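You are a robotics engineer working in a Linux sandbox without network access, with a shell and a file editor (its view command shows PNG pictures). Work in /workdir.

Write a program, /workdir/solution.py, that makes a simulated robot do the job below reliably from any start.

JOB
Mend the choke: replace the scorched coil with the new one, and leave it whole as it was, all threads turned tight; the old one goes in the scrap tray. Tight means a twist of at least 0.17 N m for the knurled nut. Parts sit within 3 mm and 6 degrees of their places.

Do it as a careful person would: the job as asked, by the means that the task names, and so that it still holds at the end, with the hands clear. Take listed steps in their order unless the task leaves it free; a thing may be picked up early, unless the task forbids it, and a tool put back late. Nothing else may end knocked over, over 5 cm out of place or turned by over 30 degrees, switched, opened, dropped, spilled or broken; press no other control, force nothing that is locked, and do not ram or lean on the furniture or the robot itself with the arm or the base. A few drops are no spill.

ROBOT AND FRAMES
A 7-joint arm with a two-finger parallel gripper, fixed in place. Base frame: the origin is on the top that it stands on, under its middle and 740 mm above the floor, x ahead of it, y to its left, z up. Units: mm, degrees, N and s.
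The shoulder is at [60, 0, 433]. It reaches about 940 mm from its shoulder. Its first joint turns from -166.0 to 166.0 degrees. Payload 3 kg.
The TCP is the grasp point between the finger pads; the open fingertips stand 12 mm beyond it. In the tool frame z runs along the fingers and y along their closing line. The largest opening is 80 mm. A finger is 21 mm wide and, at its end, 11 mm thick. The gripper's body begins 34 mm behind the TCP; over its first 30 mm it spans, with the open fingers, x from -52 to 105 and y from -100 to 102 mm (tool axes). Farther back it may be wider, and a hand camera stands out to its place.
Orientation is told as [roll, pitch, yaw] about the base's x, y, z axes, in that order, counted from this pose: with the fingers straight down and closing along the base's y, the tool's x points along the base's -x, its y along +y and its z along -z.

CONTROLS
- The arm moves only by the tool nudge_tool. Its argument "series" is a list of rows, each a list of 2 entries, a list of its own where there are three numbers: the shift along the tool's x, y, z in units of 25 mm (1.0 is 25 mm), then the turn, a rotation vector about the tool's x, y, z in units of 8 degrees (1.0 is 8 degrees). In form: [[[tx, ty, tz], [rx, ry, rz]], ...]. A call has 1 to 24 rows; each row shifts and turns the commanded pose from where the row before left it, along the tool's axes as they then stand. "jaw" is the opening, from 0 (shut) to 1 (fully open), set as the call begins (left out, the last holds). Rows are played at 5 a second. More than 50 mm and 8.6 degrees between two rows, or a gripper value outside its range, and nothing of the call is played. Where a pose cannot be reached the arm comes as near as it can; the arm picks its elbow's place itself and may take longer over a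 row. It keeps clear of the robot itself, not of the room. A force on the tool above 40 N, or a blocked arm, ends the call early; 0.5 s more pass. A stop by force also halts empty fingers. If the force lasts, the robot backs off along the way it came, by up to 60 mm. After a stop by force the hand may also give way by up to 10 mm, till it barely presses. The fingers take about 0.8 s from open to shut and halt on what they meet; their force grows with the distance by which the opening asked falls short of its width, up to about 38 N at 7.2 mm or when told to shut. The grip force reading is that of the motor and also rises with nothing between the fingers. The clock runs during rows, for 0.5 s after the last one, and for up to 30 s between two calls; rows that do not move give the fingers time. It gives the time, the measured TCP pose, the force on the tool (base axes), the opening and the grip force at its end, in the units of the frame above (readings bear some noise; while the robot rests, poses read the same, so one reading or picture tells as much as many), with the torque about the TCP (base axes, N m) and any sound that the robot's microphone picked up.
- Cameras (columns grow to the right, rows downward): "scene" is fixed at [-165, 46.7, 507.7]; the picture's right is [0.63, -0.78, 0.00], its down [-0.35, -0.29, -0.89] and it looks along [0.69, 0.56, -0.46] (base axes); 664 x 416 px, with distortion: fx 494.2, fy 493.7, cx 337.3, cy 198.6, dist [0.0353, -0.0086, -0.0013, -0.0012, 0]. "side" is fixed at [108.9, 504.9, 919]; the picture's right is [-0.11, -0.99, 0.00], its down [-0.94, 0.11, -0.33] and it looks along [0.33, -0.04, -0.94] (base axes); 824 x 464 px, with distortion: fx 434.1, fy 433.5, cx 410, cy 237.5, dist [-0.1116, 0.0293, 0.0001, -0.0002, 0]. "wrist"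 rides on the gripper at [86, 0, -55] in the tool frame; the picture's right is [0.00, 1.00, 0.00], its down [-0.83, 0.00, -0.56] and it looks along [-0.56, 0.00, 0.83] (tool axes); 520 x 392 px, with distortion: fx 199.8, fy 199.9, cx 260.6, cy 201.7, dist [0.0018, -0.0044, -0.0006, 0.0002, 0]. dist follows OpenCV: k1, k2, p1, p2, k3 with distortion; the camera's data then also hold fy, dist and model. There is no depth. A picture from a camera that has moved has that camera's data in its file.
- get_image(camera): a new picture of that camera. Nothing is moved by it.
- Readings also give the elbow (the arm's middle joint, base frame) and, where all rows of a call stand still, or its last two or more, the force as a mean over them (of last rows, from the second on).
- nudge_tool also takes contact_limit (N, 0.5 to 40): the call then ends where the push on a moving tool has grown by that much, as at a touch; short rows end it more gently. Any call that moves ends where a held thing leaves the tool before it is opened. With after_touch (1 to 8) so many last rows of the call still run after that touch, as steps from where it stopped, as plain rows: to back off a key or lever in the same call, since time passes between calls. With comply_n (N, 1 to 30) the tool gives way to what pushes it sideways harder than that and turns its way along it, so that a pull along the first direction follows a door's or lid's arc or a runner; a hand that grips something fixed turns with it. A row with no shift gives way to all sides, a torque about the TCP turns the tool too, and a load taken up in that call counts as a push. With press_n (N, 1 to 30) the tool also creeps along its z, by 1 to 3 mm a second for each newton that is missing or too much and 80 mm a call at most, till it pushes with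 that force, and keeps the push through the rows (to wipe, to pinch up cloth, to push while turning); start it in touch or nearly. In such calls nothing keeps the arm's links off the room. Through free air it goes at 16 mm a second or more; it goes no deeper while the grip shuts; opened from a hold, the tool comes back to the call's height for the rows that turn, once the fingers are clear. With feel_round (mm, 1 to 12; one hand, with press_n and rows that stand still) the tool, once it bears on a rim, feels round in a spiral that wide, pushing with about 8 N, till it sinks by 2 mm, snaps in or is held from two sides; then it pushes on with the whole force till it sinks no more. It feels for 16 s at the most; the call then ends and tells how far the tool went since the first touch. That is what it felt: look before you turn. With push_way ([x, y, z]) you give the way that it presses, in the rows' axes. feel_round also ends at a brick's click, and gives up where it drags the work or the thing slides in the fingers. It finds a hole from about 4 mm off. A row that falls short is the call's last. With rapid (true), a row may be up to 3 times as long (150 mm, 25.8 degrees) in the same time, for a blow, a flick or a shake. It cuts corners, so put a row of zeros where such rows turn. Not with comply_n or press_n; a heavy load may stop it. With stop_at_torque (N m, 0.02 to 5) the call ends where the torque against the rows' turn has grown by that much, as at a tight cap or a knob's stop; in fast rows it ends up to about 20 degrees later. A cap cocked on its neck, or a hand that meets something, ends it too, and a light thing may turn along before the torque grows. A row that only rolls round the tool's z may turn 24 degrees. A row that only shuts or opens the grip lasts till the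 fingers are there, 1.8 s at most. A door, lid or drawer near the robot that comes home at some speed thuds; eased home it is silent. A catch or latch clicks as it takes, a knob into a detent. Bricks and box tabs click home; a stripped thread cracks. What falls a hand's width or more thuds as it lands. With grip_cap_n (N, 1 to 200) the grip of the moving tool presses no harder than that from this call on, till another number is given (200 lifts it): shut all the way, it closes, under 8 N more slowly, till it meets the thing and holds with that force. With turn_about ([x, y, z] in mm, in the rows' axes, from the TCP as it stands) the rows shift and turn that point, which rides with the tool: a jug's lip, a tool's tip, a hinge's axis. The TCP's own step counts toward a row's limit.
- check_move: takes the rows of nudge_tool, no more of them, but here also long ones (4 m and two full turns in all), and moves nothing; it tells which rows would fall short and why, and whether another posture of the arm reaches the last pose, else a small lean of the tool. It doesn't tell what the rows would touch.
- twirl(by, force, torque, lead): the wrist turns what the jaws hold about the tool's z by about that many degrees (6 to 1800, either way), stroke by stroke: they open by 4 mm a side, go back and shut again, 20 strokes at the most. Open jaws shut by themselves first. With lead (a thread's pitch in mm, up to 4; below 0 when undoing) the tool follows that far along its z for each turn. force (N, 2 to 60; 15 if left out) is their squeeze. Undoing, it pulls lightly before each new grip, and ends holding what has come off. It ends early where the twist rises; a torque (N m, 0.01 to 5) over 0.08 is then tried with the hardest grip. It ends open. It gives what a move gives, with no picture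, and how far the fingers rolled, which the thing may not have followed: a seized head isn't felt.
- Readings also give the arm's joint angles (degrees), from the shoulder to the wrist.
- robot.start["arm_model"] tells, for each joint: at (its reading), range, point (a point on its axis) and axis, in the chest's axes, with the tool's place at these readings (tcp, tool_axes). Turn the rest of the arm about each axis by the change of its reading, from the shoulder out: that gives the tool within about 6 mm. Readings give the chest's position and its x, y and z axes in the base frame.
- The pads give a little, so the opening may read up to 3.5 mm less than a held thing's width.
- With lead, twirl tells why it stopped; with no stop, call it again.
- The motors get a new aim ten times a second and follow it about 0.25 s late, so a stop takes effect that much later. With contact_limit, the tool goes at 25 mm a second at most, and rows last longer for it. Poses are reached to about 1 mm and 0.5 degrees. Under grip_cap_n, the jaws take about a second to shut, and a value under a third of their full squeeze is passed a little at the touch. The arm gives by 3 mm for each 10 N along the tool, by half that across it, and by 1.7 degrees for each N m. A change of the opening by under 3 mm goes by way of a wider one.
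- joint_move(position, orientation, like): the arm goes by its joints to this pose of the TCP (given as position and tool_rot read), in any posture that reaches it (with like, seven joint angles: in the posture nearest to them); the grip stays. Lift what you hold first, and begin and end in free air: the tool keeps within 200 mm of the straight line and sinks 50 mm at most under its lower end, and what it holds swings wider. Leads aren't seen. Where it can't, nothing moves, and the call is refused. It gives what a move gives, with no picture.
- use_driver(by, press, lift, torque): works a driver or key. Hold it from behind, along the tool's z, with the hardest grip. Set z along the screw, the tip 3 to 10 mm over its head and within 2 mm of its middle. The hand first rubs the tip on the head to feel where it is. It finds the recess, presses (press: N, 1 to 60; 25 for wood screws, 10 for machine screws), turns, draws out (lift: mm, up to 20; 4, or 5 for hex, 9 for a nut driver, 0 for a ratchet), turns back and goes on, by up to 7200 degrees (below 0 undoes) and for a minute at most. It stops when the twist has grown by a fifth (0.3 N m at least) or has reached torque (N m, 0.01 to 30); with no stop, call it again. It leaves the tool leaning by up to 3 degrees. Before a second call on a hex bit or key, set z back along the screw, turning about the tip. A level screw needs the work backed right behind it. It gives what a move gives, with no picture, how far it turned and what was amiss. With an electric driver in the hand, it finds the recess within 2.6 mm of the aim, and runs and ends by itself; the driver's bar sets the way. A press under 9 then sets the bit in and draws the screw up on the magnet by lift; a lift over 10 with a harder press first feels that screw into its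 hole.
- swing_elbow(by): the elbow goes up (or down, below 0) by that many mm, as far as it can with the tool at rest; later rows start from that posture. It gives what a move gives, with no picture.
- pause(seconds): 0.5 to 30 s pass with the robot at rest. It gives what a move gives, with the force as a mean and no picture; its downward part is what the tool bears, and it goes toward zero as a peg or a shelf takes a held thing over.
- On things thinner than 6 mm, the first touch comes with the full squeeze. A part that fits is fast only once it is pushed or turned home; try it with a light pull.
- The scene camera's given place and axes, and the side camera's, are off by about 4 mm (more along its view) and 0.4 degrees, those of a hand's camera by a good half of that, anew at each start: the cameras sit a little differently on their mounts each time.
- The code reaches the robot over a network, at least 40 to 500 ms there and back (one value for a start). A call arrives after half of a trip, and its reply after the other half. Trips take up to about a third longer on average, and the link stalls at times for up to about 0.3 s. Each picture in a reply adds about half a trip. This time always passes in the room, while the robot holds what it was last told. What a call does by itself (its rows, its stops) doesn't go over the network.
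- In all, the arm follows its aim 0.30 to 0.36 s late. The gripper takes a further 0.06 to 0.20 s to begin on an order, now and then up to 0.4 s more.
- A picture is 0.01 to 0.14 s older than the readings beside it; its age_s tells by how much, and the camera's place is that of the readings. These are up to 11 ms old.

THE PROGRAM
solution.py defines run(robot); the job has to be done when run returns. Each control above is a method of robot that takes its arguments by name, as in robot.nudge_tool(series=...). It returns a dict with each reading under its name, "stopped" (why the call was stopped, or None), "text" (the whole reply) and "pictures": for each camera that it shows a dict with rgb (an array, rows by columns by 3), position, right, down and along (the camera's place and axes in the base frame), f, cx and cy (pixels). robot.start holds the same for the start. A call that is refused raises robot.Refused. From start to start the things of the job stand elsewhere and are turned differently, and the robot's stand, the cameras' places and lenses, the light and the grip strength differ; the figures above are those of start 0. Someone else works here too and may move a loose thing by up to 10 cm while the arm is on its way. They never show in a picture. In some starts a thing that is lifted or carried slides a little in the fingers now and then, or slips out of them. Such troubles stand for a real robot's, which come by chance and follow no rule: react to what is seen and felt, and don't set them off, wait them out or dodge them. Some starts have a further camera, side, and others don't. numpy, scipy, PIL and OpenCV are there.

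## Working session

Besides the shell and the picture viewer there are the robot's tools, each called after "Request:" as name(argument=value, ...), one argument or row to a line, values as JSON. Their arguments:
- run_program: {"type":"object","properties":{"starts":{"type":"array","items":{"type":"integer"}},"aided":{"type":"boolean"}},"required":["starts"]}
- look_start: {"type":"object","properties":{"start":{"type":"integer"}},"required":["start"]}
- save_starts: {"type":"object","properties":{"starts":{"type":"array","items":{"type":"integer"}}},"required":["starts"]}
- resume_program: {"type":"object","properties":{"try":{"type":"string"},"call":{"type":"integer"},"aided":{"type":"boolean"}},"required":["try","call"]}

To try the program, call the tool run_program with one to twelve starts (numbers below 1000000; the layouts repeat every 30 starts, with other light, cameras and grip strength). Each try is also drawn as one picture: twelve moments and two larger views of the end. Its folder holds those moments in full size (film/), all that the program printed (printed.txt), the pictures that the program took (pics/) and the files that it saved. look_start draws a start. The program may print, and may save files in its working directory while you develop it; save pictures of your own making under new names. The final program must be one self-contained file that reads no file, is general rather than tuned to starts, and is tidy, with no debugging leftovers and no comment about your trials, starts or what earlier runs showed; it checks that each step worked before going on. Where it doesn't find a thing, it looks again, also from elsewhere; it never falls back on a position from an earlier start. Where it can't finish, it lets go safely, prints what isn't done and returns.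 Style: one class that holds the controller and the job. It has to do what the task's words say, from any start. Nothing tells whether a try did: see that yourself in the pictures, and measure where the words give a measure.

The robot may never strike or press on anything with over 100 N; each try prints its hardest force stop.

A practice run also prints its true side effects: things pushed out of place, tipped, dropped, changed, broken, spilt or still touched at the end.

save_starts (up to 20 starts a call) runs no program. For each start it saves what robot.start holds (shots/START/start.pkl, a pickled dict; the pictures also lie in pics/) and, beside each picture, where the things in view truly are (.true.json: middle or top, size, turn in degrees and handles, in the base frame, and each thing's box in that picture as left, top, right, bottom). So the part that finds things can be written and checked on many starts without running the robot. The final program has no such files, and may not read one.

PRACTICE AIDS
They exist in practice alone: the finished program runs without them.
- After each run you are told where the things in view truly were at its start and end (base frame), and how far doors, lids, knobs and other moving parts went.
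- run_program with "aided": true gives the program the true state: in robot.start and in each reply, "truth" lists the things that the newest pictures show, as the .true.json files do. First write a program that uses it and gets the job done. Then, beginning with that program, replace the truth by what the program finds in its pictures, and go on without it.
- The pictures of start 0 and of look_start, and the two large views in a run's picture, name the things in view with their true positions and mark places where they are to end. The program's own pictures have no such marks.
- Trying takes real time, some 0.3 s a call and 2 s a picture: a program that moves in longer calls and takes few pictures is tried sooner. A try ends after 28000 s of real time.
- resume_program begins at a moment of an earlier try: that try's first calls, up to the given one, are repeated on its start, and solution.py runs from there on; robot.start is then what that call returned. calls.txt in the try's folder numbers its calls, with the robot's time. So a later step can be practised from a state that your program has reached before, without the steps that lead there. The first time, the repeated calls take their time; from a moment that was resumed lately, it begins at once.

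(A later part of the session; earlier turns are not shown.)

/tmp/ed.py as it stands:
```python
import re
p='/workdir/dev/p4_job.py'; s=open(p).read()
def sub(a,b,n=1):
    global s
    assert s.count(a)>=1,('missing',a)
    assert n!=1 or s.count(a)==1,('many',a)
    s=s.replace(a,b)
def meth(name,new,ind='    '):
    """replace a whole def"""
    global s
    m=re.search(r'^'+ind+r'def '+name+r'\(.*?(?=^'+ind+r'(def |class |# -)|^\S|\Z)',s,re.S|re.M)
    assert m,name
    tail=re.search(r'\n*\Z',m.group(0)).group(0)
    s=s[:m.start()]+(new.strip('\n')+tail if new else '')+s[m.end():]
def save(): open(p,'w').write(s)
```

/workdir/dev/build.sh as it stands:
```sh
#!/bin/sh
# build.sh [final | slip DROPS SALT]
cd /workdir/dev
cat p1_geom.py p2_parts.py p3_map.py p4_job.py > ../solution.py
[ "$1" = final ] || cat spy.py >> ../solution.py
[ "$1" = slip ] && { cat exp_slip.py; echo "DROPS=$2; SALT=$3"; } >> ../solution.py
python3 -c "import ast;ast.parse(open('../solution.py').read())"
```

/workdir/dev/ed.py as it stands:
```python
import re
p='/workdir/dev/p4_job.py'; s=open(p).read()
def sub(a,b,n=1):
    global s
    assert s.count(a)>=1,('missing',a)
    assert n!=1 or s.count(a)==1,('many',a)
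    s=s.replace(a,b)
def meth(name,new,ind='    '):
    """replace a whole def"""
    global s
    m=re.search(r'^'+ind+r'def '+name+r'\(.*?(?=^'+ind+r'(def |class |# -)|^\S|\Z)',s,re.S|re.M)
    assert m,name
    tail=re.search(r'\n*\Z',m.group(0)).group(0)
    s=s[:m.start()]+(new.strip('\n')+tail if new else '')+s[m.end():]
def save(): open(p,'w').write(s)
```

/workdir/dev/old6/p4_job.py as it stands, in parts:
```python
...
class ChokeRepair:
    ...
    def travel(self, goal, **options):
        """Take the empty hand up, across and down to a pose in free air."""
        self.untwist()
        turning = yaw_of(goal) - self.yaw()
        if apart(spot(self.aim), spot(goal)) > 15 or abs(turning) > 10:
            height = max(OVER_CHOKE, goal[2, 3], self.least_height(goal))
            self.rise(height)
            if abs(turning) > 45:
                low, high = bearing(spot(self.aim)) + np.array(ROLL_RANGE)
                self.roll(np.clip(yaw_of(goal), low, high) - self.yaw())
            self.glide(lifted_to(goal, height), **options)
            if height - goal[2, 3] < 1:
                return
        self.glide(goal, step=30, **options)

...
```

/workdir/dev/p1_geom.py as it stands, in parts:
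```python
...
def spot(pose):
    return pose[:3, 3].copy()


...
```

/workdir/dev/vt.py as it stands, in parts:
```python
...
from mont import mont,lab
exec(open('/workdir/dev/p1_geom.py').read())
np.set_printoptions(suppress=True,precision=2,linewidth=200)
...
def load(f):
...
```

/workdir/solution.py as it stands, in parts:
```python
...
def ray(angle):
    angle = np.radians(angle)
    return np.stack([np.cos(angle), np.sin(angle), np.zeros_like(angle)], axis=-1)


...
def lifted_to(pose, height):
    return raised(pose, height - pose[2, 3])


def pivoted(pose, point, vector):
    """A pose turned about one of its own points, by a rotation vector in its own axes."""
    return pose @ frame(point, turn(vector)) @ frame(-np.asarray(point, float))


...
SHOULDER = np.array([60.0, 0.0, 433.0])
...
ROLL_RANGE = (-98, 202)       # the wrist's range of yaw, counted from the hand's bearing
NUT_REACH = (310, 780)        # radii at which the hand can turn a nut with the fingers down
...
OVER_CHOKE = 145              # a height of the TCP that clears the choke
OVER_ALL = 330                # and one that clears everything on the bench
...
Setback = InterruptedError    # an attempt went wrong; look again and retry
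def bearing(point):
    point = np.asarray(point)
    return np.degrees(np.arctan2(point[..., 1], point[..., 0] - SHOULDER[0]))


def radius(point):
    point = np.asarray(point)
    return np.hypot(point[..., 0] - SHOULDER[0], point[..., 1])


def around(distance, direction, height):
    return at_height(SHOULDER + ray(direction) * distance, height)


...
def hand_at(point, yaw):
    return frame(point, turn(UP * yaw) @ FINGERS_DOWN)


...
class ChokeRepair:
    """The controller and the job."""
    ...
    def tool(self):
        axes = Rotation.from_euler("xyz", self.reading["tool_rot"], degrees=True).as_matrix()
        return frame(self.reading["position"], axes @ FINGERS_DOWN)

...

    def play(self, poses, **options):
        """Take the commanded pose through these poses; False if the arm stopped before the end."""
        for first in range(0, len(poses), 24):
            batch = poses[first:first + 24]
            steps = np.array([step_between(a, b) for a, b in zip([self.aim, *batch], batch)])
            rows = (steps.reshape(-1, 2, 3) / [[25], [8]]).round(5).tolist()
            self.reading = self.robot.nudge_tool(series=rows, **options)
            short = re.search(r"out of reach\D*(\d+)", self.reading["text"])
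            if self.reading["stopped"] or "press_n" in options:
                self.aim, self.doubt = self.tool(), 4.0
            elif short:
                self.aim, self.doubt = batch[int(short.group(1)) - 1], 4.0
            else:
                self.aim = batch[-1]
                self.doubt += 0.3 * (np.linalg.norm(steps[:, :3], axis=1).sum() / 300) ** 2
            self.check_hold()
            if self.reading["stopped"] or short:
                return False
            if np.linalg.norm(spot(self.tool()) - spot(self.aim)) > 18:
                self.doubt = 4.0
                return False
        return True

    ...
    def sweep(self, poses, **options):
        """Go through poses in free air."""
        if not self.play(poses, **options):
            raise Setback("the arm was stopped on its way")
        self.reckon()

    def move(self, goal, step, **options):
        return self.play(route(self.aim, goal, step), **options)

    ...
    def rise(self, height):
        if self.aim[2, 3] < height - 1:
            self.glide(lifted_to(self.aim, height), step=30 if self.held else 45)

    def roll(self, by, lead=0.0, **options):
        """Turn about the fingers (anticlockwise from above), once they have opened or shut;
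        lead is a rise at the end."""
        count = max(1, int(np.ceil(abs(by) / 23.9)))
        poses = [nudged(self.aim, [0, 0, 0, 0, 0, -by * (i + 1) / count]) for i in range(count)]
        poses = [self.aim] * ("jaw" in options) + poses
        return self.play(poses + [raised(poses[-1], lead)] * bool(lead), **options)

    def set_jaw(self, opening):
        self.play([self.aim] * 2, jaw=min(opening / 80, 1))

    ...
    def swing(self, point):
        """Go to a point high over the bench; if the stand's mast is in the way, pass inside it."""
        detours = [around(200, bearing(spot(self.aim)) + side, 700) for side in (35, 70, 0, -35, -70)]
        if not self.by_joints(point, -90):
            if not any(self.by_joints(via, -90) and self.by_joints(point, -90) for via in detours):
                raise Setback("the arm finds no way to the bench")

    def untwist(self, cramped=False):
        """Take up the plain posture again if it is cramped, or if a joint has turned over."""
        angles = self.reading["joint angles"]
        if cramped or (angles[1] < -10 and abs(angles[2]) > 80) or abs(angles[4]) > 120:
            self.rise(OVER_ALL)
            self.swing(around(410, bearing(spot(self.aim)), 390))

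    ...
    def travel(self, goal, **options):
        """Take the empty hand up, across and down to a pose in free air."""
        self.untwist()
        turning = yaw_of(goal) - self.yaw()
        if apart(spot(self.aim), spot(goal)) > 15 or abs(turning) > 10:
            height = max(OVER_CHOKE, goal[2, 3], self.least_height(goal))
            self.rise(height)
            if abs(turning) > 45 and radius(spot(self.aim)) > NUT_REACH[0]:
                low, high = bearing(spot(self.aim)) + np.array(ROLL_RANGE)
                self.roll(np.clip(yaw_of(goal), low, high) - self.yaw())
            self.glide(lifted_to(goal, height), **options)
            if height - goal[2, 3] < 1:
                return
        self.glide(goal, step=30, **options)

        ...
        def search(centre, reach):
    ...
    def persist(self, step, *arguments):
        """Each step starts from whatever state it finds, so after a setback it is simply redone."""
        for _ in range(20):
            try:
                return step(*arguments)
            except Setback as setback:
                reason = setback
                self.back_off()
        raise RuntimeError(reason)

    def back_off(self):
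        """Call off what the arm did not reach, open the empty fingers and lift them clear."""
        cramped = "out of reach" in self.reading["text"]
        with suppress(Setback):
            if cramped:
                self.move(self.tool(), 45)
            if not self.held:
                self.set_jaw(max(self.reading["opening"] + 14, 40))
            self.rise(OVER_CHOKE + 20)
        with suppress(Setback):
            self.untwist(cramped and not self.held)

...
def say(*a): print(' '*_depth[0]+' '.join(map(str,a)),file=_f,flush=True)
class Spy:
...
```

```bash
cd /workdir; cat > /tmp/e2.py <<'EOF'
exec(open('/workdir/dev/ed.py').read())
sub('''            short = re.search(r"out of reach\\D*(\\d+)", self.reading["text"])
            if self.reading["stopped"] or "press_n" in options:
                self.aim, self.doubt = self.tool(), 4.0
            elif short:
                self.aim, self.doubt = batch[int(short.group(1)) - 1], 4.0
''','''            stopped = self.reading["stopped"] or self.fell_short()
            if stopped or "press_n" in options:
                self.aim, self.doubt = self.tool(), 4.0
''')
sub('''            if self.reading["stopped"] or short:
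''','''            if stopped:
''')
sub('''    def play(self, poses''','''    def fell_short(self):
        return "out of reach" in self.reading["text"]

    def play(self, poses''')
sub('''            if abs(turning) > 45 and radius(spot(self.aim)) > NUT_REACH[0]:
''','''            if abs(turning) > 45:
''')
meth('back_off','''
    def back_off(self):
        """Open the empty fingers and lift them clear."""
        cramped = self.fell_short() and not self.held
        with suppress(Setback):
            if not self.held:
                self.set_jaw(max(self.reading["opening"] + 14, 40))
            self.rise(OVER_CHOKE + 20)
        with suppress(Setback):
            self.untwist(cramped)
''')
save()
p='/workdir/dev/p1_geom.py'; s=open(p).read(); sub('import re\n',''); save()
EOF
python3 /tmp/e2.py; grep -n "re\.\(search\|match\)" dev/p*.py
cat > dev/exp_cramp.py <<'EOF'

def run(robot):
    global _f
    _f=open('log.txt','w')
    st=dict(robot.start); st['pictures']=robot.get_image(camera='wrist')['pictures']
    sp=Spy(robot); sp.start=st
    j=_job[0]=ChokeRepair(sp)
    A=lambda t:say(t,j.reading['joint angles'],j.reading['position'],j.reading['tool_rot'],j.reading['elbow'])
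    A('start')
    j.reading=robot.swing_elbow(by=300); A('elbow'); say(j.reading['text'][-250:])
    j.play([j.aim]*2); A('rest')
    try:
        j.rise(160); A('risen')
        j.reading=robot.swing_elbow(by=300); A('elbow')
        goal=hand_at(np.array([535.4,123.3,160]),-83.5)
        j.travel(goal)
    except Setback: pass
    A('end')
    _f.close(); print(open('log.txt').read())
EOF
dev/build.sh; cat dev/exp_cramp.py >> solution.py; python3 -c "
import pickle;s=pickle.load(open('shots/0/start.pkl','rb'));print([j['range'] for j in s['arm_model']['joints']] if 'joints' in s['arm_model'] else s['arm_model'])"
```

```text
{'at': [78.59, -19.88, 2.32, 155.51, 1.13, 44.36, 79.95], 'range': [[-164.0, 164.0], [-99.0, 99.0], [-164.0, 164.0], [6.0, 174.0], [-164.0, 164.0], [-33.0, 179.0], [-209.0, 119.0]], 'point': [[60.0, 0.0, 0.0], [60.0, 0.0, 0.0], [38.7, -105.4, 297.2], [50.8, -28.7, 325.2], [106.2, 294.0, 108.4], [106.2, 294.0, 108.4], [121.6, 380.7, 1.4]], 'axis': [[0.0, 0.0, 1.0], [-0.9802, 0.1978, 0.0], [-0.0673, -0.3334, 0.9404], [-0.987, 0.1603, -0.0138], [0.1218, 0.6885, -0.7149], [-0.9847, 0.1743, 0.0001], [-0.0001, 0.0, -1.0]], 'slides': [False, False, False, False, False, False, False], 'tcp': [121.6, 380.7, -98.6], 'tool_axes': [[-1.0, -0.0003, 0.0001], [-0.0003, 1.0, 0.0], [-0.0001, 0.0, -1.0]]}
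```

Request:
resume_program(
  try="029_start34",
  call=116,
  aided=true,
)

```text
start 34: the program ran to its end; ended at 253 s after 7 calls; force stops 0; side effects: none; picture: runs/032_start34/film.png
truly, at the start (base frame, mm): choke core middle [343.0, 49.0, 57.0], turned 43.0 degrees; red choke coil middle [299.0, 8.0, 39.0], turned 43.0 degrees; spacer ring middle [299.0, 8.0, 62.0], turned 43.0 degrees; new coil middle [579.0, 32.0, 17.0], turned 33.0 degrees; spacer ring middle [343.0, 49.0, 62.0], turned 43.0 degrees; blue choke coil middle [387.0, 90.0, 39.0], turned 43.0 degrees; spacer ring middle [387.0, 90.0, 62.0], turned 43.0 degrees; iron yoke middle [343.0, 49.0, 74.0], turned 43.0 degrees; insulating bar middle [343.0, 49.0, 86.0], turned 43.0 degrees; clamp bar middle [343.0, 49.0, 96.0], turned 43.0 degrees; knurled nut middle [269.0, -20.0, 111.0], turned 43.0 degrees; knurled nut middle [418.0, 118.0, 111.0], turned 43.0 degrees; scorched coil middle [343.0, 49.0, 39.0], turned 43.0 degrees; scrap tray top [771.0, 29.0, 4.0], turned 10.0 degrees; leaflet middle [539.0, 350.0, 133.0], turned -11.0 degrees
truly, at the end (base frame, mm): choke core middle [458.0, 57.0, 57.0], turned 41.0 degrees; red choke coil middle [412.0, 17.0, 39.0], turned 40.0 degrees; spacer ring middle [412.0, 18.0, 62.0], turned 39.0 degrees; new coil middle [579.0, 32.0, 17.0], turned 33.0 degrees; spacer ring middle [458.0, 57.0, 62.0], turned 40.0 degrees; blue choke coil middle [504.0, 96.0, 39.0], turned 40.0 degrees; spacer ring middle [503.0, 96.0, 62.0], turned 43.0 degrees; iron yoke middle [458.0, 57.0, 74.0], turned 40.0 degrees; insulating bar middle [458.0, 57.0, 86.0], turned 40.0 degrees; clamp bar middle [458.0, 56.0, 96.0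], turned 41.0 degrees; knurled nut middle [251.0, 92.0, 13.0], turned -142.0 degrees; knurled nut middle [535.0, 123.0, 111.0], turned 41.0 degrees; scorched coil middle [458.0, 57.0, 39.0], turned 40.0 degrees; scrap tray top [771.0, 29.0, 4.0], turned 10.0 degrees; leaflet middle [539.0, 350.0, 133.0], turned -11.0 degrees; scrap tray middle [771.0, 29.0, 15.0], turned 10.0 degrees
start [-32.9, 46.8, 44.1, 158.0, -114.4, 33.8, -143.6] [250.8, 176.3, 61.1] [0.0, 0.1, -97.2] [318.0, -99.9, 609.2]
elbow [-0.2, 34.2, 21.1, 154.0, -118.8, 13.3, -125.9] [250.8, 176.5, 61.2] [0.0, 0.1, -97.2] [300.1, 29.1, 649.6]
1, 154.0, -118.8, 13.3, -125.9]
elbow: [300.1, 29.1, 649.6]
out of reach, approached as far as the arm can: row 1
chest position: [-0.1, -0.0, 432.9]
chest axes: [[1.0, 0.0, 0.0], [0.0, 1.0, 0.0], [0.0, 0.0, 1.0]]
stops so far: 1, the hardest at 40 N
#1 243s n2 [250.8 176.4  61.2] 262.8 e [0.  0.1 0.1] [-0.1  0.  -0. ] F [-0.1 -0.1  0.3] T-0.03 op 37.2 j3 21   stops so far: 1, the hardest at 40 N
rest [-0.2, 34.2, 21.1, 154.0, -118.7, 13.3, -126.0] [250.8, 176.4, 61.2] [0.0, 0.0, -97.2] [302.4, 27.3, 650.7]
#2 246s n3 [251.1 176.1 159.4] 262.8 e [ 0.3 -0.2 -0.6] [-0.1  0.3 -0.1] F [-1.   0.1  0.6] T0.01 op 37.2 j3 84   stops so far: 1, the hardest at 40 N
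risen [-46.7, 5.0, 83.9, 171.1, -15.7, 22.3, -209.7] [251.1, 176.1, 159.4] [-8.7, -9.9, -96.5] [144.7, 29.2, 745.5]
elbow [-46.6, 5.0, 83.8, 171.1, -15.8, 22.3, -209.7] [251.3, 176.2, 159.4] [-8.7, -9.9, -96.5] [144.7, 29.2, 745.5]
#3 251s n14 [251.9 176.6 160.6] -55.3 e [1.1 0.3 0.7] [-0.1  0.1 -0. ] F [0.4 0.6 0.2] T-0.02 op 37.2 j3 100   stops so far: 1, the hardest at 40 N
#4 253s n7 [536.4 123.8 159.8] -83.5 e [ 1.   0.5 -0.2] [-0.   0.1  0.1] F [-0.2  0.3  0.1] T0.00 op 37.2 j3 112   stops so far: 1, the hardest at 40 N
end [-93.0, -56.4, 112.4, 131.5, 75.0, 52.9, 50.8] [536.4, 123.8, 159.8] [-0.1, 0.0, -83.4] [148.6, 278.9, 582.6]
```

Request:
resume_program(
  try="029_start34",
  call=118,
  aided=true,
)

```text
start 34: the program ran to its end; ended at 251 s after 5 calls; force stops 0; side effects: none; picture: runs/033_start34/film.png
truly, at the start (base frame, mm): choke core middle [343.0, 49.0, 57.0], turned 43.0 degrees; red choke coil middle [299.0, 8.0, 39.0], turned 43.0 degrees; spacer ring middle [299.0, 8.0, 62.0], turned 43.0 degrees; new coil middle [579.0, 32.0, 17.0], turned 33.0 degrees; spacer ring middle [343.0, 49.0, 62.0], turned 43.0 degrees; blue choke coil middle [387.0, 90.0, 39.0], turned 43.0 degrees; spacer ring middle [387.0, 90.0, 62.0], turned 43.0 degrees; iron yoke middle [343.0, 49.0, 74.0], turned 43.0 degrees; insulating bar middle [343.0, 49.0, 86.0], turned 43.0 degrees; clamp bar middle [343.0, 49.0, 96.0], turned 43.0 degrees; knurled nut middle [269.0, -20.0, 111.0], turned 43.0 degrees; knurled nut middle [418.0, 118.0, 111.0], turned 43.0 degrees; scorched coil middle [343.0, 49.0, 39.0], turned 43.0 degrees; scrap tray top [771.0, 29.0, 4.0], turned 10.0 degrees; leaflet middle [539.0, 350.0, 133.0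], turned -11.0 degrees
truly, at the end (base frame, mm): choke core middle [458.0, 57.0, 57.0], turned 41.0 degrees; red choke coil middle [412.0, 17.0, 39.0], turned 40.0 degrees; spacer ring middle [412.0, 18.0, 62.0], turned 39.0 degrees; new coil middle [579.0, 32.0, 17.0], turned 33.0 degrees; spacer ring middle [458.0, 57.0, 62.0], turned 40.0 degrees; blue choke coil middle [504.0, 96.0, 39.0], turned 40.0 degrees; spacer ring middle [503.0, 96.0, 62.0], turned 43.0 degrees; iron yoke middle [458.0, 57.0, 74.0], turned 40.0 degrees; insulating bar middle [458.0, 57.0, 86.0], turned 40.0 degrees; clamp bar middle [458.0, 56.0, 96.0], turned 41.0 degrees; knurled nut middle [251.0, 92.0, 13.0], turned -142.0 degrees; knurled nut middle [535.0, 123.0, 111.0], turned 41.0 degrees; scorched coil middle [458.0, 57.0, 39.0], turned 40.0 degrees; scrap tray top [771.0, 29.0, 4.0], turned 10.0 degrees; leaflet middle [539.0, 350.0, 133.0], turned -11.0 degrees; wire reel middle [60.0, 450.0, 40.0], turned 20.0 degrees
start [116.7, 31.3, -82.3, 154.4, -129.6, -32.6, 117.7] [251.7, 173.7, 203.5] [-5.8, 2.8, 51.6] [57.0, 194.5, 697.6]
elbow [116.7, 31.2, -82.3, 154.4, -129.6, -32.6, 117.6] [251.7, 173.8, 203.6] [-5.8, 2.9, 51.8] [57.0, 194.5, 697.6]
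3, 154.4, -129.6, -32.6, 117.6]
elbow: [57.0, 194.5, 697.6]
out of reach, approached as far as the arm can: row 1
chest position: [-0.1, -0.0, 432.9]
chest axes: [[1.0, 0.0, 0.0], [0.0, 1.0, 0.0], [0.0, 0.0, 1.0]]
stops so far: 1, the hardest at 40 N
#1 249s n2 [251.7 173.8 203.5] 51.7 e [0.  0.1 0. ] [-0.1  0.1  0.2] F [ 0.  -0.2 -0.3] T-0.02 op 37.1 j3 -82   stops so far: 1, the hardest at 40 N
rest [116.7, 31.2, -82.3, 154.4, -129.6, -32.6, 117.6] [251.7, 173.8, 203.5] [-5.8, 2.9, 51.8] [57.0, 194.5, 697.6]
risen [116.7, 31.2, -82.3, 154.4, -129.6, -32.6, 117.6] [251.7, 173.8, 203.5] [-5.8, 2.9, 51.8] [57.0, 194.5, 697.6]
elbow [116.7, 31.2, -82.3, 154.4, -129.6, -32.6, 117.6] [251.7, 173.8, 203.5] [-5.8, 2.9, 51.8] [57.0, 194.5, 697.6]
#2 251s n4 [251.9 173.9 204.5] 52.0 e [   0.2    0.2 -125.5] [ 2.9 -3.3  0.2] F [-0.1 -0.3 -0.5] T0.01 op 37.1 j3 -82   out of reach, approached as far as the arm can: row 1 (row 1: joint 6, 7 at its end (1 is at the shoulder); short by 21.0 mm and 6.0 degrees) stops so far: 1, the hardest at 40 N
end [116.6, 31.9, -82.2, 154.0, -129.8, -33.5, 118.0] [251.9, 173.9, 204.5] [-5.8, 3.4, 51.8] [58.9, 195.9, 691.7]
```

```bash
cd /workdir; for d in $(ls -d runs/03[23]_*); do cut -c1-250 $d/log.txt | sed 's/approached as far as the arm can//; s/(1 is at the shoulder)//; s/stops so far.*//'; echo; done
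```

```text
start [-32.9, 46.8, 44.1, 158.0, -114.4, 33.8, -143.6] [250.8, 176.3, 61.1] [0.0, 0.1, -97.2] [318.0, -99.9, 609.2]
elbow [-0.2, 34.2, 21.1, 154.0, -118.8, 13.3, -125.9] [250.8, 176.5, 61.2] [0.0, 0.1, -97.2] [300.1, 29.1, 649.6]
1, 154.0, -118.8, 13.3, -125.9]
elbow: [300.1, 29.1, 649.6]
out of reach, : row 1
chest position: [-0.1, -0.0, 432.9]
chest axes: [[1.0, 0.0, 0.0], [0.0, 1.0, 0.0], [0.0, 0.0, 1.0]]

#1 243s n2 [250.8 176.4  61.2] 262.8 e [0.  0.1 0.1] [-0.1  0.  -0. ] F [-0.1 -0.1  0.3] T-0.03 op 37.2 j3 21   
rest [-0.2, 34.2, 21.1, 154.0, -118.7, 13.3, -126.0] [250.8, 176.4, 61.2] [0.0, 0.0, -97.2] [302.4, 27.3, 650.7]
#2 246s n3 [251.1 176.1 159.4] 262.8 e [ 0.3 -0.2 -0.6] [-0.1  0.3 -0.1] F [-1.   0.1  0.6] T0.01 op 37.2 j3 84   
risen [-46.7, 5.0, 83.9, 171.1, -15.7, 22.3, -209.7] [251.1, 176.1, 159.4] [-8.7, -9.9, -96.5] [144.7, 29.2, 745.5]
elbow [-46.6, 5.0, 83.8, 171.1, -15.8, 22.3, -209.7] [251.3, 176.2, 159.4] [-8.7, -9.9, -96.5] [144.7, 29.2, 745.5]
#3 251s n14 [251.9 176.6 160.6] -55.3 e [1.1 0.3 0.7] [-0.1  0.1 -0. ] F [0.4 0.6 0.2] T-0.02 op 37.2 j3 100   
#4 253s n7 [536.4 123.8 159.8] -83.5 e [ 1.   0.5 -0.2] [-0.   0.1  0.1] F [-0.2  0.3  0.1] T0.00 op 37.2 j3 112   
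end [-93.0, -56.4, 112.4, 131.5, 75.0, 52.9, 50.8] [536.4, 123.8, 159.8] [-0.1, 0.0, -83.4] [148.6, 278.9, 582.6]

start [116.7, 31.3, -82.3, 154.4, -129.6, -32.6, 117.7] [251.7, 173.7, 203.5] [-5.8, 2.8, 51.6] [57.0, 194.5, 697.6]
elbow [116.7, 31.2, -82.3, 154.4, -129.6, -32.6, 117.6] [251.7, 173.8, 203.6] [-5.8, 2.9, 51.8] [57.0, 194.5, 697.6]
3, 154.4, -129.6, -32.6, 117.6]
elbow: [57.0, 194.5, 697.6]
out of reach, : row 1
chest position: [-0.1, -0.0, 432.9]
chest axes: [[1.0, 0.0, 0.0], [0.0, 1.0, 0.0], [0.0, 0.0, 1.0]]

#1 249s n2 [251.7 173.8 203.5] 51.7 e [0.  0.1 0. ] [-0.1  0.1  0.2] F [ 0.  -0.2 -0.3] T-0.02 op 37.1 j3 -82   
rest [116.7, 31.2, -82.3, 154.4, -129.6, -32.6, 117.6] [251.7, 173.8, 203.5] [-5.8, 2.9, 51.8] [57.0, 194.5, 697.6]
risen [116.7, 31.2, -82.3, 154.4, -129.6, -32.6, 117.6] [251.7, 173.8, 203.5] [-5.8, 2.9, 51.8] [57.0, 194.5, 697.6]
elbow [116.7, 31.2, -82.3, 154.4, -129.6, -32.6, 117.6] [251.7, 173.8, 203.5] [-5.8, 2.9, 51.8] [57.0, 194.5, 697.6]
#2 251s n4 [251.9 173.9 204.5] 52.0 e [   0.2    0.2 -125.5] [ 2.9 -3.3  0.2] F [-0.1 -0.3 -0.5] T0.01 op 37.1 j3 -82   out of reach, : row 1 (row 1: joint 6, 7 at its end ; short by 21.0 mm and 6
end [116.6, 31.9, -82.2, 154.0, -129.8, -33.5, 118.0] [251.9, 173.9, 204.5] [-5.8, 3.4, 51.8] [58.9, 195.9, 691.7]
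```

```bash
cd /workdir; cat > /tmp/e3.py <<'EOF'
exec(open('/workdir/dev/ed.py').read())
meth('untwist','''
    def untwist(self, cramped=False):
        """Take up the plain posture again if it is cramped, or if a joint has turned over.  Where
        the hand cannot rise far enough for that, it rolls back from the end of its range."""
        angles = self.reading["joint angles"]
        if cramped or (angles[1] < -10 and abs(angles[2]) > 80) or abs(angles[4]) > 100:
            if not self.move(lifted_to(self.aim, max(self.aim[2, 3], OVER_ALL)), 45):
                off_middle = self.reading["joint angles"][6] + np.mean(ROLL_RANGE)
                self.roll(np.clip(off_middle, -70, 70), contact_limit=5)
                self.move(lifted_to(self.aim, OVER_ALL), 45)
            if self.aim[2, 3] < OVER_CHOKE + 50:
                raise Setback("the arm cannot rise")
            self.swing(around(410, bearing(spot(self.aim)), 390))
''')
save()
EOF
python3 /tmp/e3.py
cat > dev/exp_cramp.py <<'EOF'

def run(robot):
    global _f
    _f=open('log.txt','w')
    st=dict(robot.start); st['pictures']=robot.get_image(camera='wrist')['pictures']
    sp=Spy(robot); sp.start=st
    j=_job[0]=ChokeRepair(sp)
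    A=lambda t:say(t,j.reading['joint angles'],j.reading['position'],j.reading['tool_rot'])
    A('start')
    j.persist(j.travel,hand_at(np.array([535.4,123.3,160]),-83.5))
    A('end')
    _f.close(); print('ok')
EOF
dev/build.sh; cat dev/exp_cramp.py >> solution.py
```

```text
(no output)
```

Request:
resume_program(
  try="029_start34",
  call=116,
  aided=true,
)

```text
start 34: the program ran to its end; ended at 292 s after 45 calls; force stops 0; side effects: none; picture: runs/034_start34/film.png
truly, at the start (base frame, mm): choke core middle [343.0, 49.0, 57.0], turned 43.0 degrees; red choke coil middle [299.0, 8.0, 39.0], turned 43.0 degrees; spacer ring middle [299.0, 8.0, 62.0], turned 43.0 degrees; new coil middle [579.0, 32.0, 17.0], turned 33.0 degrees; spacer ring middle [343.0, 49.0, 62.0], turned 43.0 degrees; blue choke coil middle [387.0, 90.0, 39.0], turned 43.0 degrees; spacer ring middle [387.0, 90.0, 62.0], turned 43.0 degrees; iron yoke middle [343.0, 49.0, 74.0], turned 43.0 degrees; insulating bar middle [343.0, 49.0, 86.0], turned 43.0 degrees; clamp bar middle [343.0, 49.0, 96.0], turned 43.0 degrees; knurled nut middle [269.0, -20.0, 111.0], turned 43.0 degrees; knurled nut middle [418.0, 118.0, 111.0], turned 43.0 degrees; scorched coil middle [343.0, 49.0, 39.0], turned 43.0 degrees; scrap tray top [771.0, 29.0, 4.0], turned 10.0 degrees; leaflet middle [539.0, 350.0, 133.0], turned -11.0 degrees
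truly, at the end (base frame, mm): choke core middle [458.0, 57.0, 57.0], turned 41.0 degrees; red choke coil middle [412.0, 17.0, 39.0], turned 40.0 degrees; spacer ring middle [412.0, 18.0, 62.0], turned 39.0 degrees; new coil middle [579.0, 32.0, 17.0], turned 33.0 degrees; spacer ring middle [458.0, 57.0, 62.0], turned 40.0 degrees; blue choke coil middle [504.0, 96.0, 39.0], turned 40.0 degrees; spacer ring middle [503.0, 96.0, 62.0], turned 43.0 degrees; iron yoke middle [458.0, 57.0, 74.0], turned 40.0 degrees; insulating bar middle [458.0, 57.0, 86.0], turned 40.0 degrees; clamp bar middle [458.0, 56.0, 96.0], turned 41.0 degrees; knurled nut middle [251.0, 92.0, 13.0], turned -142.0 degrees; knurled nut middle [535.0, 123.0, 111.0], turned 41.0 degrees; scorched coil middle [458.0, 57.0, 39.0], turned 40.0 degrees; scrap tray top [771.0, 29.0, 4.0], turned 10.0 degrees; leaflet middle [539.0, 350.0, 133.0], turned -11.0 degrees; scrap tray middle [771.0, 29.0, 15.0], turned 10.0 degrees
ok
```

Request:
resume_program(
  try="029_start34",
  call=118,
  aided=true,
)

```text
start 34: the program ran to its end; ended at 257 s after 6 calls; force stops 0; side effects: none; picture: runs/035_start34/film.png
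truly, at the start (base frame, mm): choke core middle [343.0, 49.0, 57.0], turned 43.0 degrees; red choke coil middle [299.0, 8.0, 39.0], turned 43.0 degrees; spacer ring middle [299.0, 8.0, 62.0], turned 43.0 degrees; new coil middle [579.0, 32.0, 17.0], turned 33.0 degrees; spacer ring middle [343.0, 49.0, 62.0], turned 43.0 degrees; blue choke coil middle [387.0, 90.0, 39.0], turned 43.0 degrees; spacer ring middle [387.0, 90.0, 62.0], turned 43.0 degrees; iron yoke middle [343.0, 49.0, 74.0], turned 43.0 degrees; insulating bar middle [343.0, 49.0, 86.0], turned 43.0 degrees; clamp bar middle [343.0, 49.0, 96.0], turned 43.0 degrees; knurled nut middle [269.0, -20.0, 111.0], turned 43.0 degrees; knurled nut middle [418.0, 118.0, 111.0], turned 43.0 degrees; scorched coil middle [343.0, 49.0, 39.0], turned 43.0 degrees; scrap tray top [771.0, 29.0, 4.0], turned 10.0 degrees; leaflet middle [539.0, 350.0, 133.0], turned -11.0 degrees
truly, at the end (base frame, mm): choke core middle [458.0, 57.0, 57.0], turned 41.0 degrees; red choke coil middle [412.0, 17.0, 39.0], turned 40.0 degrees; spacer ring middle [412.0, 18.0, 62.0], turned 39.0 degrees; new coil middle [579.0, 32.0, 17.0], turned 33.0 degrees; spacer ring middle [458.0, 57.0, 62.0], turned 40.0 degrees; blue choke coil middle [504.0, 96.0, 39.0], turned 40.0 degrees; spacer ring middle [503.0, 96.0, 62.0], turned 43.0 degrees; iron yoke middle [458.0, 57.0, 74.0], turned 40.0 degrees; insulating bar middle [458.0, 57.0, 86.0], turned 40.0 degrees; clamp bar middle [458.0, 56.0, 96.0], turned 41.0 degrees; knurled nut middle [251.0, 92.0, 13.0], turned -142.0 degrees; knurled nut middle [535.0, 123.0, 111.0], turned 41.0 degrees; scorched coil middle [458.0, 57.0, 39.0], turned 40.0 degrees; scrap tray top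 [771.0, 29.0, 4.0], turned 10.0 degrees; leaflet middle [539.0, 350.0, 133.0], turned -11.0 degrees; scrap tray middle [771.0, 29.0, 15.0], turned 10.0 degrees
ok
```

```bash
cd /workdir; for d in $(ls -d runs/03[45]_*); do cut -c1-250 $d/log.txt | sed 's/approached as far as the arm can//; s/(1 is at the shoulder)//; s/stops so far.*//'; echo; done
```

```text
start [-32.9, 46.8, 44.1, 158.0, -114.4, 33.8, -143.6] [250.8, 176.3, 61.1] [0.0, 0.1, -97.2]
#1 244s n6 [250.5 175.9 177.1] 262.7 e [  -0.3   -0.4 -152.9] [-4.6  5.  -0.1] F [ 0.5 -0.6  0. ] T0.03 op 37.2 j3 -26   out of reach, : row 3 (row 3: joint 5, 6 at its end ; short by 19.0 mm and 
#2 245s n1 [250.5 175.9 177.1] 255.2 e [0. 0. 0.] [-0.3  0.3 -0.1] F [ 0.8  0.5 -0.6] T0.02 op 37.2 j3 -25 contact_limit=5  
#3 246s n4 [250.4 175.8 178.8] 255.2 e [  -0.1   -0.1 -151.2] [ 0.  -0.1 -0. ] F [-0.3 -0.1 -0.3] T0.02 op 37.2 j3 -25   out of reach, : row 1 (row 1: joint 5, 6 at its end ; short by 37.0 mm and 
> back_off
 #4 247s n2 [250.4 175.8 178.7] 255.2 e [ 0.   0.  -0.1] [0. 0. 0.] F [-0.   0.1 -0.1] T0.02 op 51.1 j3 -25 jaw=0.64  
 #5 248s n4 [250.1 174.9 179.7] 255.2 e [  -0.3   -0.9 -150.3] [-0. -0. -0.] F [-1.6  0.4  0.9] T0.02 op 51.1 j3 -25   out of reach, : row 1 (row 1: joint 5, 6 at its end ; short by 37.0 mm and 2.
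 #6 249s n1 [250.2 174.9 179.7] 256.6 e [0.1 0.  0. ] [0.2 0.2 0.2] F [-0.2  0.  -1.1] T0.01 op 51.1 j3 -24 contact_limit=5  
 #7 250s n4 [248.6 175.1 182.2] 256.8 e [  -1.5    0.2 -147.8] [0.1 0.2 0.1] F [ 0.1 -1.  -0.2] T-0.02 op 51.1 j3 -24   out of reach, : row 1 (row 1: joint 5, 6 at its end ; short by 35.0 mm and 2
MEM 95 back_off
#8 251s n4 [248.1 174.2 184.5] 256.8 e [  -0.5   -0.9 -145.5] [ 0.4 -0.3  0. ] F [ 0.9  0.2 -0.5] T0.01 op 51.1 j3 -25   out of reach, : row 1 (row 1: joint 5, 6 at its end ; short by 34.0 mm and 
#9 252s n1 [248.  174.2 184.4] 257.2 e [-0.1  0.  -0.1] [-0.1 -0.1 -0.4] F [-0.3 -0.5 -0.4] T0.03 op 51.1 j3 -25 contact_limit=5  
#10 253s n4 [248.6 173.7 185.1] 256.8 e [   0.5   -0.5 -144.9] [-0.1 -0.1 -0.4] F [0.4 1.1 0.2] T-0.01 op 51.1 j3 -25   out of reach, : row 1 (row 1: joint 5, 6 at its end ; short by 35.0 mm and 3
> back_off
 #11 254s n2 [248.5 173.8 185. ] 256.8 e [-0.1  0.1 -0.1] [ 0.  -0.   0.5] F [-0.1  0.  -0.1] T-0.01 op 65.4 j3 -25 jaw=0.81  
 #12 255s n4 [248.5 173.9 185.9] 257.3 e [  -0.1    0.2 -144.1] [ 0.  -0.   0.5] F [-0.3  0.2  0.8] T0.04 op 65.4 j3 -25   out of reach, : row 1 (row 1: joint 5, 6 at its end ; short by 36.0 mm an
 #13 256s n1 [248.5 173.9 185.8] 257.4 e [ 0.   0.  -0.1] [-0.  -0.  -0.1] F [ 0.1 -0.3  0. ] T0.02 op 65.4 j3 -25 contact_limit=5  
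 #14 257s n4 [247.8 173.  187. ] 257.3 e [  -0.7   -0.9 -143. ] [-0.  -0.  -0.1] F [ 0.8 -0.3 -0.8] T0.01 op 65.4 j3 -25   out of reach, : row 1 (row 1: joint 5, 6 at its end ; short by 35.0 mm an
#15 258s n4 [247.8 173.  187. ] 257.3 e [   0.   -0. -143.] [ 0. -0.  0.] F [-0.1 -0.1 -0.7] T0.00 op 65.4 j3 -25   out of reach, : row 1 (row 1: joint 5, 6 at its end ; short by 35.0 mm and 3.0 d
#16 259s n1 [247.8 173.  187. ] 257.3 e [0. 0. 0.] [0. 0. 0.] F [0.2 0.1 0. ] T0.00 op 65.4 j3 -25 contact_limit=5  
#17 260s n4 [247.  171.8 188. ] 257.3 e [  -0.8   -1.2 -142. ] [ 0.3 -0.4 -0. ] F [0.1 0.5 0.5] T0.00 op 65.4 j3 -26   out of reach, : row 1 (row 1: joint 5, 6 at its end ; short by 35.0 mm and 3.
> back_off
 #18 261s n2 [247.  171.7 188. ] 257.3 e [ 0.  -0.1  0. ] [0. 0. 0.] F [-0.2 -0.3 -0. ] T0.05 op 78.8 j3 -26 jaw=0.99  
 #19 262s n4 [247.2 171.7 188.8] 257.3 e [   0.2   -0.1 -141.2] [-0.  0. -0.] F [-1.2  0.3 -0.4] T-0.04 op 78.8 j3 -26   out of reach, : row 1 (row 1: joint 5, 6 at its end ; short by 35.0 mm and 
 #20 263s n1 [246.2 172.4 188.9] 257.2 e [-1.   0.7  0.1] [0.  0.  0.1] F [-0.6 -0.4  0.7] T0.02 op 78.8 j3 -26 contact_limit=5  
 #21 264s n4 [245.8 171.8 189.4] 257.3 e [  -1.4    0.1 -140.6] [0.  0.  0.1] F [-0.1 -0.4  0.5] T0.01 op 78.8 j3 -26   out of reach, : row 1 (row 1: joint 5, 6 at its end ; short by 34.0 mm and 4
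#22 265s n4 [245.9 172.  190.5] 257.3 e [   0.1    0.2 -139.5] [-0.  0.  0.] F [-0.8  0.8 -0.5] T0.01 op 78.8 j3 -26   out of reach, : row 1 (row 1: joint 5, 6 at its end ; short by 35.0 mm and 4.
#23 266s n1 [245.9 172.  190.5] 257.3 e [0. 0. 0.] [0. 0. 0.] F [0.2 0.1 0.2] T-0.01 op 78.8 j3 -26 contact_limit=5  
#24 267s n4 [245.2 171.2 190.5] 257.3 e [  -0.7   -0.8 -139.5] [-0.  0.  0.] F [-0.3  0.   0.3] T-0.02 op 78.8 j3 -27   out of reach, : row 1 (row 1: joint 5, 6 at its end ; short by 34.0 mm and 4
> back_off
 #25 268s n2 [245.2 171.2 190.5] 257.3 e [0. 0. 0.] [0. 0. 0.] F [-0.2  0.1  0.1] T-0.02 op 78.8 j3 -27 jaw=1  
 #26 269s n4 [245.2 171.2 191.6] 257.3 e [   0.     0.  -138.4] [-0.  0. -0.] F [ 0.3 -0.6 -0.5] T0.00 op 78.8 j3 -27   out of reach, : row 1 (row 1: joint 5, 6 at its end ; short by 34.0 mm and 4
 #27 270s n1 [245.2 171.2 191.5] 257.3 e [ 0.   0.  -0.1] [0. 0. 0.] F [-0.1  0.1 -0.1] T-0.03 op 78.8 j3 -27 contact_limit=5  
 #28 271s n4 [244.9 170.8 192.1] 257.3 e [  -0.3   -0.4 -137.9] [-0.  0. -0.] F [ 0.7 -0.7  0. ] T-0.05 op 78.8 j3 -27   out of reach, : row 1 (row 1: joint 5, 6 at its end ; short by 34.0 mm and 
#29 272s n4 [244.7 170.7 193. ] 257.3 e [  -0.2   -0.1 -137. ] [-0.  0. -0.] F [ 0.1  0.5 -0.3] T-0.01 op 78.8 j3 -28   out of reach, : row 1 (row 1: joint 5, 6 at its end ; short by 34.0 mm and 4
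#30 272s n1 [244.7 170.7 193. ] 257.2 e [0. 0. 0.] [0.  0.  0.1] F [-0.2  1.   0.4] T0.00 op 78.8 j3 -28 contact_limit=5  
#31 274s n4 [244.1 169.9 193. ] 257.3 e [  -0.6   -0.8 -137. ] [0.  0.  0.1] F [-0.3 -0.5 -0.2] T0.02 op 78.8 j3 -28   out of reach, : row 1 (row 1: joint 5, 6 at its end ; short by 34.0 mm and 4.
> back_off
 #32 275s n2 [244.1 169.9 193. ] 257.3 e [0. 0. 0.] [0. 0. 0.] F [ 0.   0.  -0.1] T0.01 op 78.8 j3 -28 jaw=1  
 #33 276s n4 [244.  170.1 194.2] 257.3 e [  -0.1    0.2 -135.8] [-0.  0. -0.] F [-0.5  0.4 -0.3] T0.01 op 78.8 j3 -28   out of reach, : row 1 (row 1: joint 5, 6 at its end ; short by 34.0 mm and 5
 #34 276s n1 [243.6 169.5 194. ] 257.2 e [-0.4 -0.6 -0.2] [-0.3 -0.3 -0.3] F [ 0.8 -0.6  0.5] T0.03 op 78.8 j3 -29 contact_limit=5  
 #35 277s n4 [243.7 169.5 193.9] 256.8 e [  -0.3   -0.6 -136.1] [-0.3 -0.3 -0.3] F [-0.8  0.2  0.9] T-0.03 op 78.8 j3 -29   out of reach, : row 1 (row 1: joint 5, 6 at its end ; short by 34.0 mm a
#36 278s n4 [242.6 168.9 194.8] 256.8 e [  -1.1   -0.6 -135.2] [0. 0. 0.] F [-0.1  0.1 -0.1] T-0.02 op 78.8 j3 -29   out of reach, : row 1 (row 1: joint 5, 6 at its end ; short by 34.0 mm and 5.0 
#37 279s n1 [242.6 168.8 194.8] 257.4 e [ 0.  -0.1  0. ] [ 0.6 -0.  -0.1] F [ 0.7 -0.1  0.6] T0.01 op 78.8 j3 -29 contact_limit=5  
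#38 280s n4 [242.6 168.8 194.8] 257.3 e [   0.    -0.1 -135.2] [ 0.6 -0.  -0.1] F [ 1.3 -0.2 -0.1] T-0.04 op 78.8 j3 -29   out of reach, : row 1 (row 1: joint 5, 6 at its end ; short by 33.0 mm an
> back_off
 #39 281s n2 [242.6 168.8 194.8] 257.3 e [0. 0. 0.] [0. 0. 0.] F [ 0.2 -0.2 -0.3] T0.01 op 78.8 j3 -29 jaw=1  
 #40 282s n4 [242.1 167.8 196. ] 257.3 e [  -0.5   -1.  -134. ] [ 0. -0.  0.] F [ 0.2 -0.9  1. ] T0.02 op 78.8 j3 -29   out of reach, : row 1 (row 1: joint 5, 6 at its end ; short by 33.0 mm and 6
 #41 283s n1 [242.2 167.8 196. ] 256.8 e [0.1 0.  0. ] [0.1 0.1 0.5] F [ 0.1 -0.7  0.5] T0.00 op 78.8 j3 -29 contact_limit=5  
 #42 284s n3 [241.7 167.  196.5] 256.8 e [  -0.4   -0.8 -133.5] [-0.2 -0.2  0. ] F [ 0.2 -0.2  0.3] T0.01 op 78.8 j3 -30   out of reach, : row 1 (row 1: joint 5, 6 at its end ; short by 45.0 mm an
 > swing [361.9 277.4 390. ]
#44 292s n8 [535.8 121.7 161.5] -83.5 e [ 0.4 -1.6  1.5] [-0.2 -0.   0.1] F [ 0.4 -0.7  0. ] T-0.01 op 78.8 j3 -7   
end [22.9, 21.2, -7.4, 138.2, 7.0, 20.9, 92.8] [535.8, 121.7, 161.5] [0.0, -0.2, -83.4]

start [116.7, 31.3, -82.3, 154.4, -129.6, -32.6, 117.7] [251.7, 173.7, 203.5] [-5.8, 2.8, 51.6]
#1 248s n4 [251.9 173.6 204.6] 52.0 e [   0.2   -0.1 -125.4] [ 2.9 -3.3  0.2] F [-0.5  0.7  0.7] T-0.01 op 37.1 j3 -82   out of reach, : row 1 (row 1: joint 6, 7 at its end ; short by 21.0 mm and 
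#2 249s n3 [251.7 173.6 204.5] 122.0 e [-0.2  0.  -0.1] [ 0.1 -0.2  0.5] F [-0.1 -0.6  0.7] T0.00 op 37.1 j3 -67 contact_limit=5  
#3 250s n4 [252.4 174.5 227. ] 122.4 e [   0.5    0.9 -103. ] [ 1.  -0.3  0.2] F [-0.5  0.7  0.6] T0.07 op 37.1 j3 -63   out of reach, : row 2 (row 2: joint 5, 6 at its end ; short by 20.0 mm and 
> swing [363.7 275.4 390. ]
MEM 95 swing
#5 257s n8 [536.4 123.3 160.1] -83.5 e [ 1.  -0.   0.1] [ 0.  -0.1  0.3] F [ 0.1  1.4 -0.2] T-0.03 op 37.1 j3 -7   
end [22.3, 21.4, -6.8, 138.1, 6.9, 20.7, 92.7] [536.4, 123.3, 160.1] [0.1, 0.0, -83.2]
```

```bash
cd /workdir; cat > /tmp/e4.py <<'EOF'
exec(open('/workdir/dev/ed.py').read())
meth('untwist','''
    def untwist(self, cramped=False):
        """Take up the plain posture again if it is cramped, or if a joint has turned over.  Where
        the hand cannot rise straight up for that, the whole arm rises about its shoulder."""
        angles = self.reading["joint angles"]
        if cramped or (angles[1] < -10 and abs(angles[2]) > 80) or abs(angles[4]) > 100:
            if not self.move(lifted_to(self.aim, max(self.aim[2, 3], OVER_ALL)), 45):
                axis = ray(bearing(spot(self.aim)) - 90)
                self.sweep([pivoted(np.eye(4), SHOULDER, axis * by) @ self.aim
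                            for by in np.linspace(2.5, 25, 10)], contact_limit=5)
            self.swing(around(410, bearing(spot(self.aim)), 390))
''')
save()
EOF
python3 /tmp/e4.py
dev/build.sh; cat dev/exp_cramp.py >> solution.py
```

```text
(no output)
```

Request:
resume_program(
  try="029_start34",
  call=116,
  aided=true,
)

```text
start 34: the program ran to its end; ended at 258 s after 5 calls; force stops 0; side effects: none; picture: runs/036_start34/film.png
truly, at the start (base frame, mm): choke core middle [343.0, 49.0, 57.0], turned 43.0 degrees; red choke coil middle [299.0, 8.0, 39.0], turned 43.0 degrees; spacer ring middle [299.0, 8.0, 62.0], turned 43.0 degrees; new coil middle [579.0, 32.0, 17.0], turned 33.0 degrees; spacer ring middle [343.0, 49.0, 62.0], turned 43.0 degrees; blue choke coil middle [387.0, 90.0, 39.0], turned 43.0 degrees; spacer ring middle [387.0, 90.0, 62.0], turned 43.0 degrees; iron yoke middle [343.0, 49.0, 74.0], turned 43.0 degrees; insulating bar middle [343.0, 49.0, 86.0], turned 43.0 degrees; clamp bar middle [343.0, 49.0, 96.0], turned 43.0 degrees; knurled nut middle [269.0, -20.0, 111.0], turned 43.0 degrees; knurled nut middle [418.0, 118.0, 111.0], turned 43.0 degrees; scorched coil middle [343.0, 49.0, 39.0], turned 43.0 degrees; scrap tray top [771.0, 29.0, 4.0], turned 10.0 degrees; leaflet middle [539.0, 350.0, 133.0], turned -11.0 degrees
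truly, at the end (base frame, mm): choke core middle [458.0, 57.0, 57.0], turned 41.0 degrees; red choke coil middle [412.0, 17.0, 39.0], turned 40.0 degrees; spacer ring middle [412.0, 18.0, 62.0], turned 39.0 degrees; new coil middle [579.0, 32.0, 17.0], turned 33.0 degrees; spacer ring middle [458.0, 57.0, 62.0], turned 40.0 degrees; blue choke coil middle [504.0, 96.0, 39.0], turned 40.0 degrees; spacer ring middle [503.0, 96.0, 62.0], turned 43.0 degrees; iron yoke middle [458.0, 57.0, 74.0], turned 40.0 degrees; insulating bar middle [458.0, 57.0, 86.0], turned 40.0 degrees; clamp bar middle [458.0, 56.0, 96.0], turned 41.0 degrees; knurled nut middle [251.0, 92.0, 13.0], turned -142.0 degrees; knurled nut middle [535.0, 123.0, 111.0], turned 41.0 degrees; scorched coil middle [458.0, 57.0, 39.0], turned 40.0 degrees; scrap tray top [771.0, 29.0, 4.0], turned 10.0 degrees; leaflet middle [539.0, 350.0, 133.0], turned -11.0 degrees; scrap tray middle [771.0, 29.0, 15.0], turned 10.0 degrees
ok
```

Request:
resume_program(
  try="029_start34",
  call=118,
  aided=true,
)

```text
start 34: the program ran to its end; ended at 262 s after 5 calls; force stops 0; side effects: none; picture: runs/037_start34/film.png
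truly, at the start (base frame, mm): choke core middle [343.0, 49.0, 57.0], turned 43.0 degrees; red choke coil middle [299.0, 8.0, 39.0], turned 43.0 degrees; spacer ring middle [299.0, 8.0, 62.0], turned 43.0 degrees; new coil middle [579.0, 32.0, 17.0], turned 33.0 degrees; spacer ring middle [343.0, 49.0, 62.0], turned 43.0 degrees; blue choke coil middle [387.0, 90.0, 39.0], turned 43.0 degrees; spacer ring middle [387.0, 90.0, 62.0], turned 43.0 degrees; iron yoke middle [343.0, 49.0, 74.0], turned 43.0 degrees; insulating bar middle [343.0, 49.0, 86.0], turned 43.0 degrees; clamp bar middle [343.0, 49.0, 96.0], turned 43.0 degrees; knurled nut middle [269.0, -20.0, 111.0], turned 43.0 degrees; knurled nut middle [418.0, 118.0, 111.0], turned 43.0 degrees; scorched coil middle [343.0, 49.0, 39.0], turned 43.0 degrees; scrap tray top [771.0, 29.0, 4.0], turned 10.0 degrees; leaflet middle [539.0, 350.0, 133.0], turned -11.0 degrees
truly, at the end (base frame, mm): choke core middle [458.0, 57.0, 57.0], turned 41.0 degrees; red choke coil middle [412.0, 17.0, 39.0], turned 40.0 degrees; spacer ring middle [412.0, 18.0, 62.0], turned 39.0 degrees; new coil middle [579.0, 32.0, 17.0], turned 33.0 degrees; spacer ring middle [458.0, 57.0, 62.0], turned 40.0 degrees; blue choke coil middle [504.0, 96.0, 39.0], turned 40.0 degrees; spacer ring middle [503.0, 96.0, 62.0], turned 43.0 degrees; iron yoke middle [458.0, 57.0, 74.0], turned 40.0 degrees; insulating bar middle [458.0, 57.0, 86.0], turned 40.0 degrees; clamp bar middle [458.0, 56.0, 96.0], turned 41.0 degrees; knurled nut middle [251.0, 92.0, 13.0], turned -142.0 degrees; knurled nut middle [535.0, 123.0, 111.0], turned 41.0 degrees; scorched coil middle [458.0, 57.0, 39.0], turned 40.0 degrees; scrap tray top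 [771.0, 29.0, 4.0], turned 10.0 degrees; leaflet middle [539.0, 350.0, 133.0], turned -11.0 degrees; scrap tray middle [771.0, 29.0, 15.0], turned 10.0 degrees
ok
```

```bash
cd /workdir; for d in $(ls -d runs/03[67]_*); do cut -c1-250 $d/log.txt | sed 's/approached as far as the arm can//; s/(1 is at the shoulder)//; s/stops so far.*//' | head -20; echo; done
```

```text
start [-32.9, 46.8, 44.1, 158.0, -114.4, 33.8, -143.6] [250.8, 176.3, 61.1] [0.0, 0.1, -97.2]
#1 244s n6 [250.4 176.1 177.3] 262.7 e [  -0.4   -0.2 -152.7] [-4.6  5.1 -0.1] F [ 0.4 -0.7  0.1] T0.03 op 37.2 j3 -26   out of reach, : row 3 (row 3: joint 5, 6 at its end ; short by 19.0 mm and 
#2 251s n10 [312.  233.8 310.7] 262.8 e [ 0.1  0.8 -0.2] [ 0.  -0.1  0. ] F [-0.1 -0.4  0.5] T0.00 op 37.2 j3 -117 contact_limit=5  
> swing [360.6 278.8 390. ]
MEM 95 swing
#4 258s n8 [536.3 122.6 159.3] -83.5 e [ 0.9 -0.7 -0.7] [-0.1  0.1  0.2] F [ 0.3 -1.3  0.9] T-0.06 op 37.2 j3 -7   
end [22.8, 21.6, -7.3, 138.0, 7.2, 20.9, 92.6] [536.3, 122.6, 159.3] [-0.1, -0.1, -83.3]

start [116.7, 31.3, -82.3, 154.4, -129.6, -32.6, 117.7] [251.7, 173.7, 203.5] [-5.8, 2.8, 51.6]
#1 248s n4 [251.9 173.6 204.6] 52.0 e [   0.2   -0.1 -125.4] [ 2.9 -3.3  0.2] F [-0.5  0.7  0.7] T-0.01 op 37.1 j3 -82   out of reach, : row 1 (row 1: joint 6, 7 at its end ; short by 21.0 mm and 
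#2 254s n10 [305.2 222.1 335.1] 50.6 e [-0.3  0.  -0.3] [0.2 0.2 0.2] F [ 0.2 -0.2 -0.1] T0.00 op 37.1 j3 -130 contact_limit=5  
> swing [363.9 275.2 390. ]
MEM 95 swing
#4 262s n8 [535.2 123.  159.5] -83.5 e [-0.2 -0.3 -0.5] [ 0.2  0.2 -0.2] F [-0.2  0.6 -1.6] T-0.02 op 37.1 j3 -7   
end [22.7, 21.5, -7.1, 138.1, 8.1, 20.9, 92.2] [535.2, 123.0, 159.5] [-0.2, 0.2, -83.7]
```

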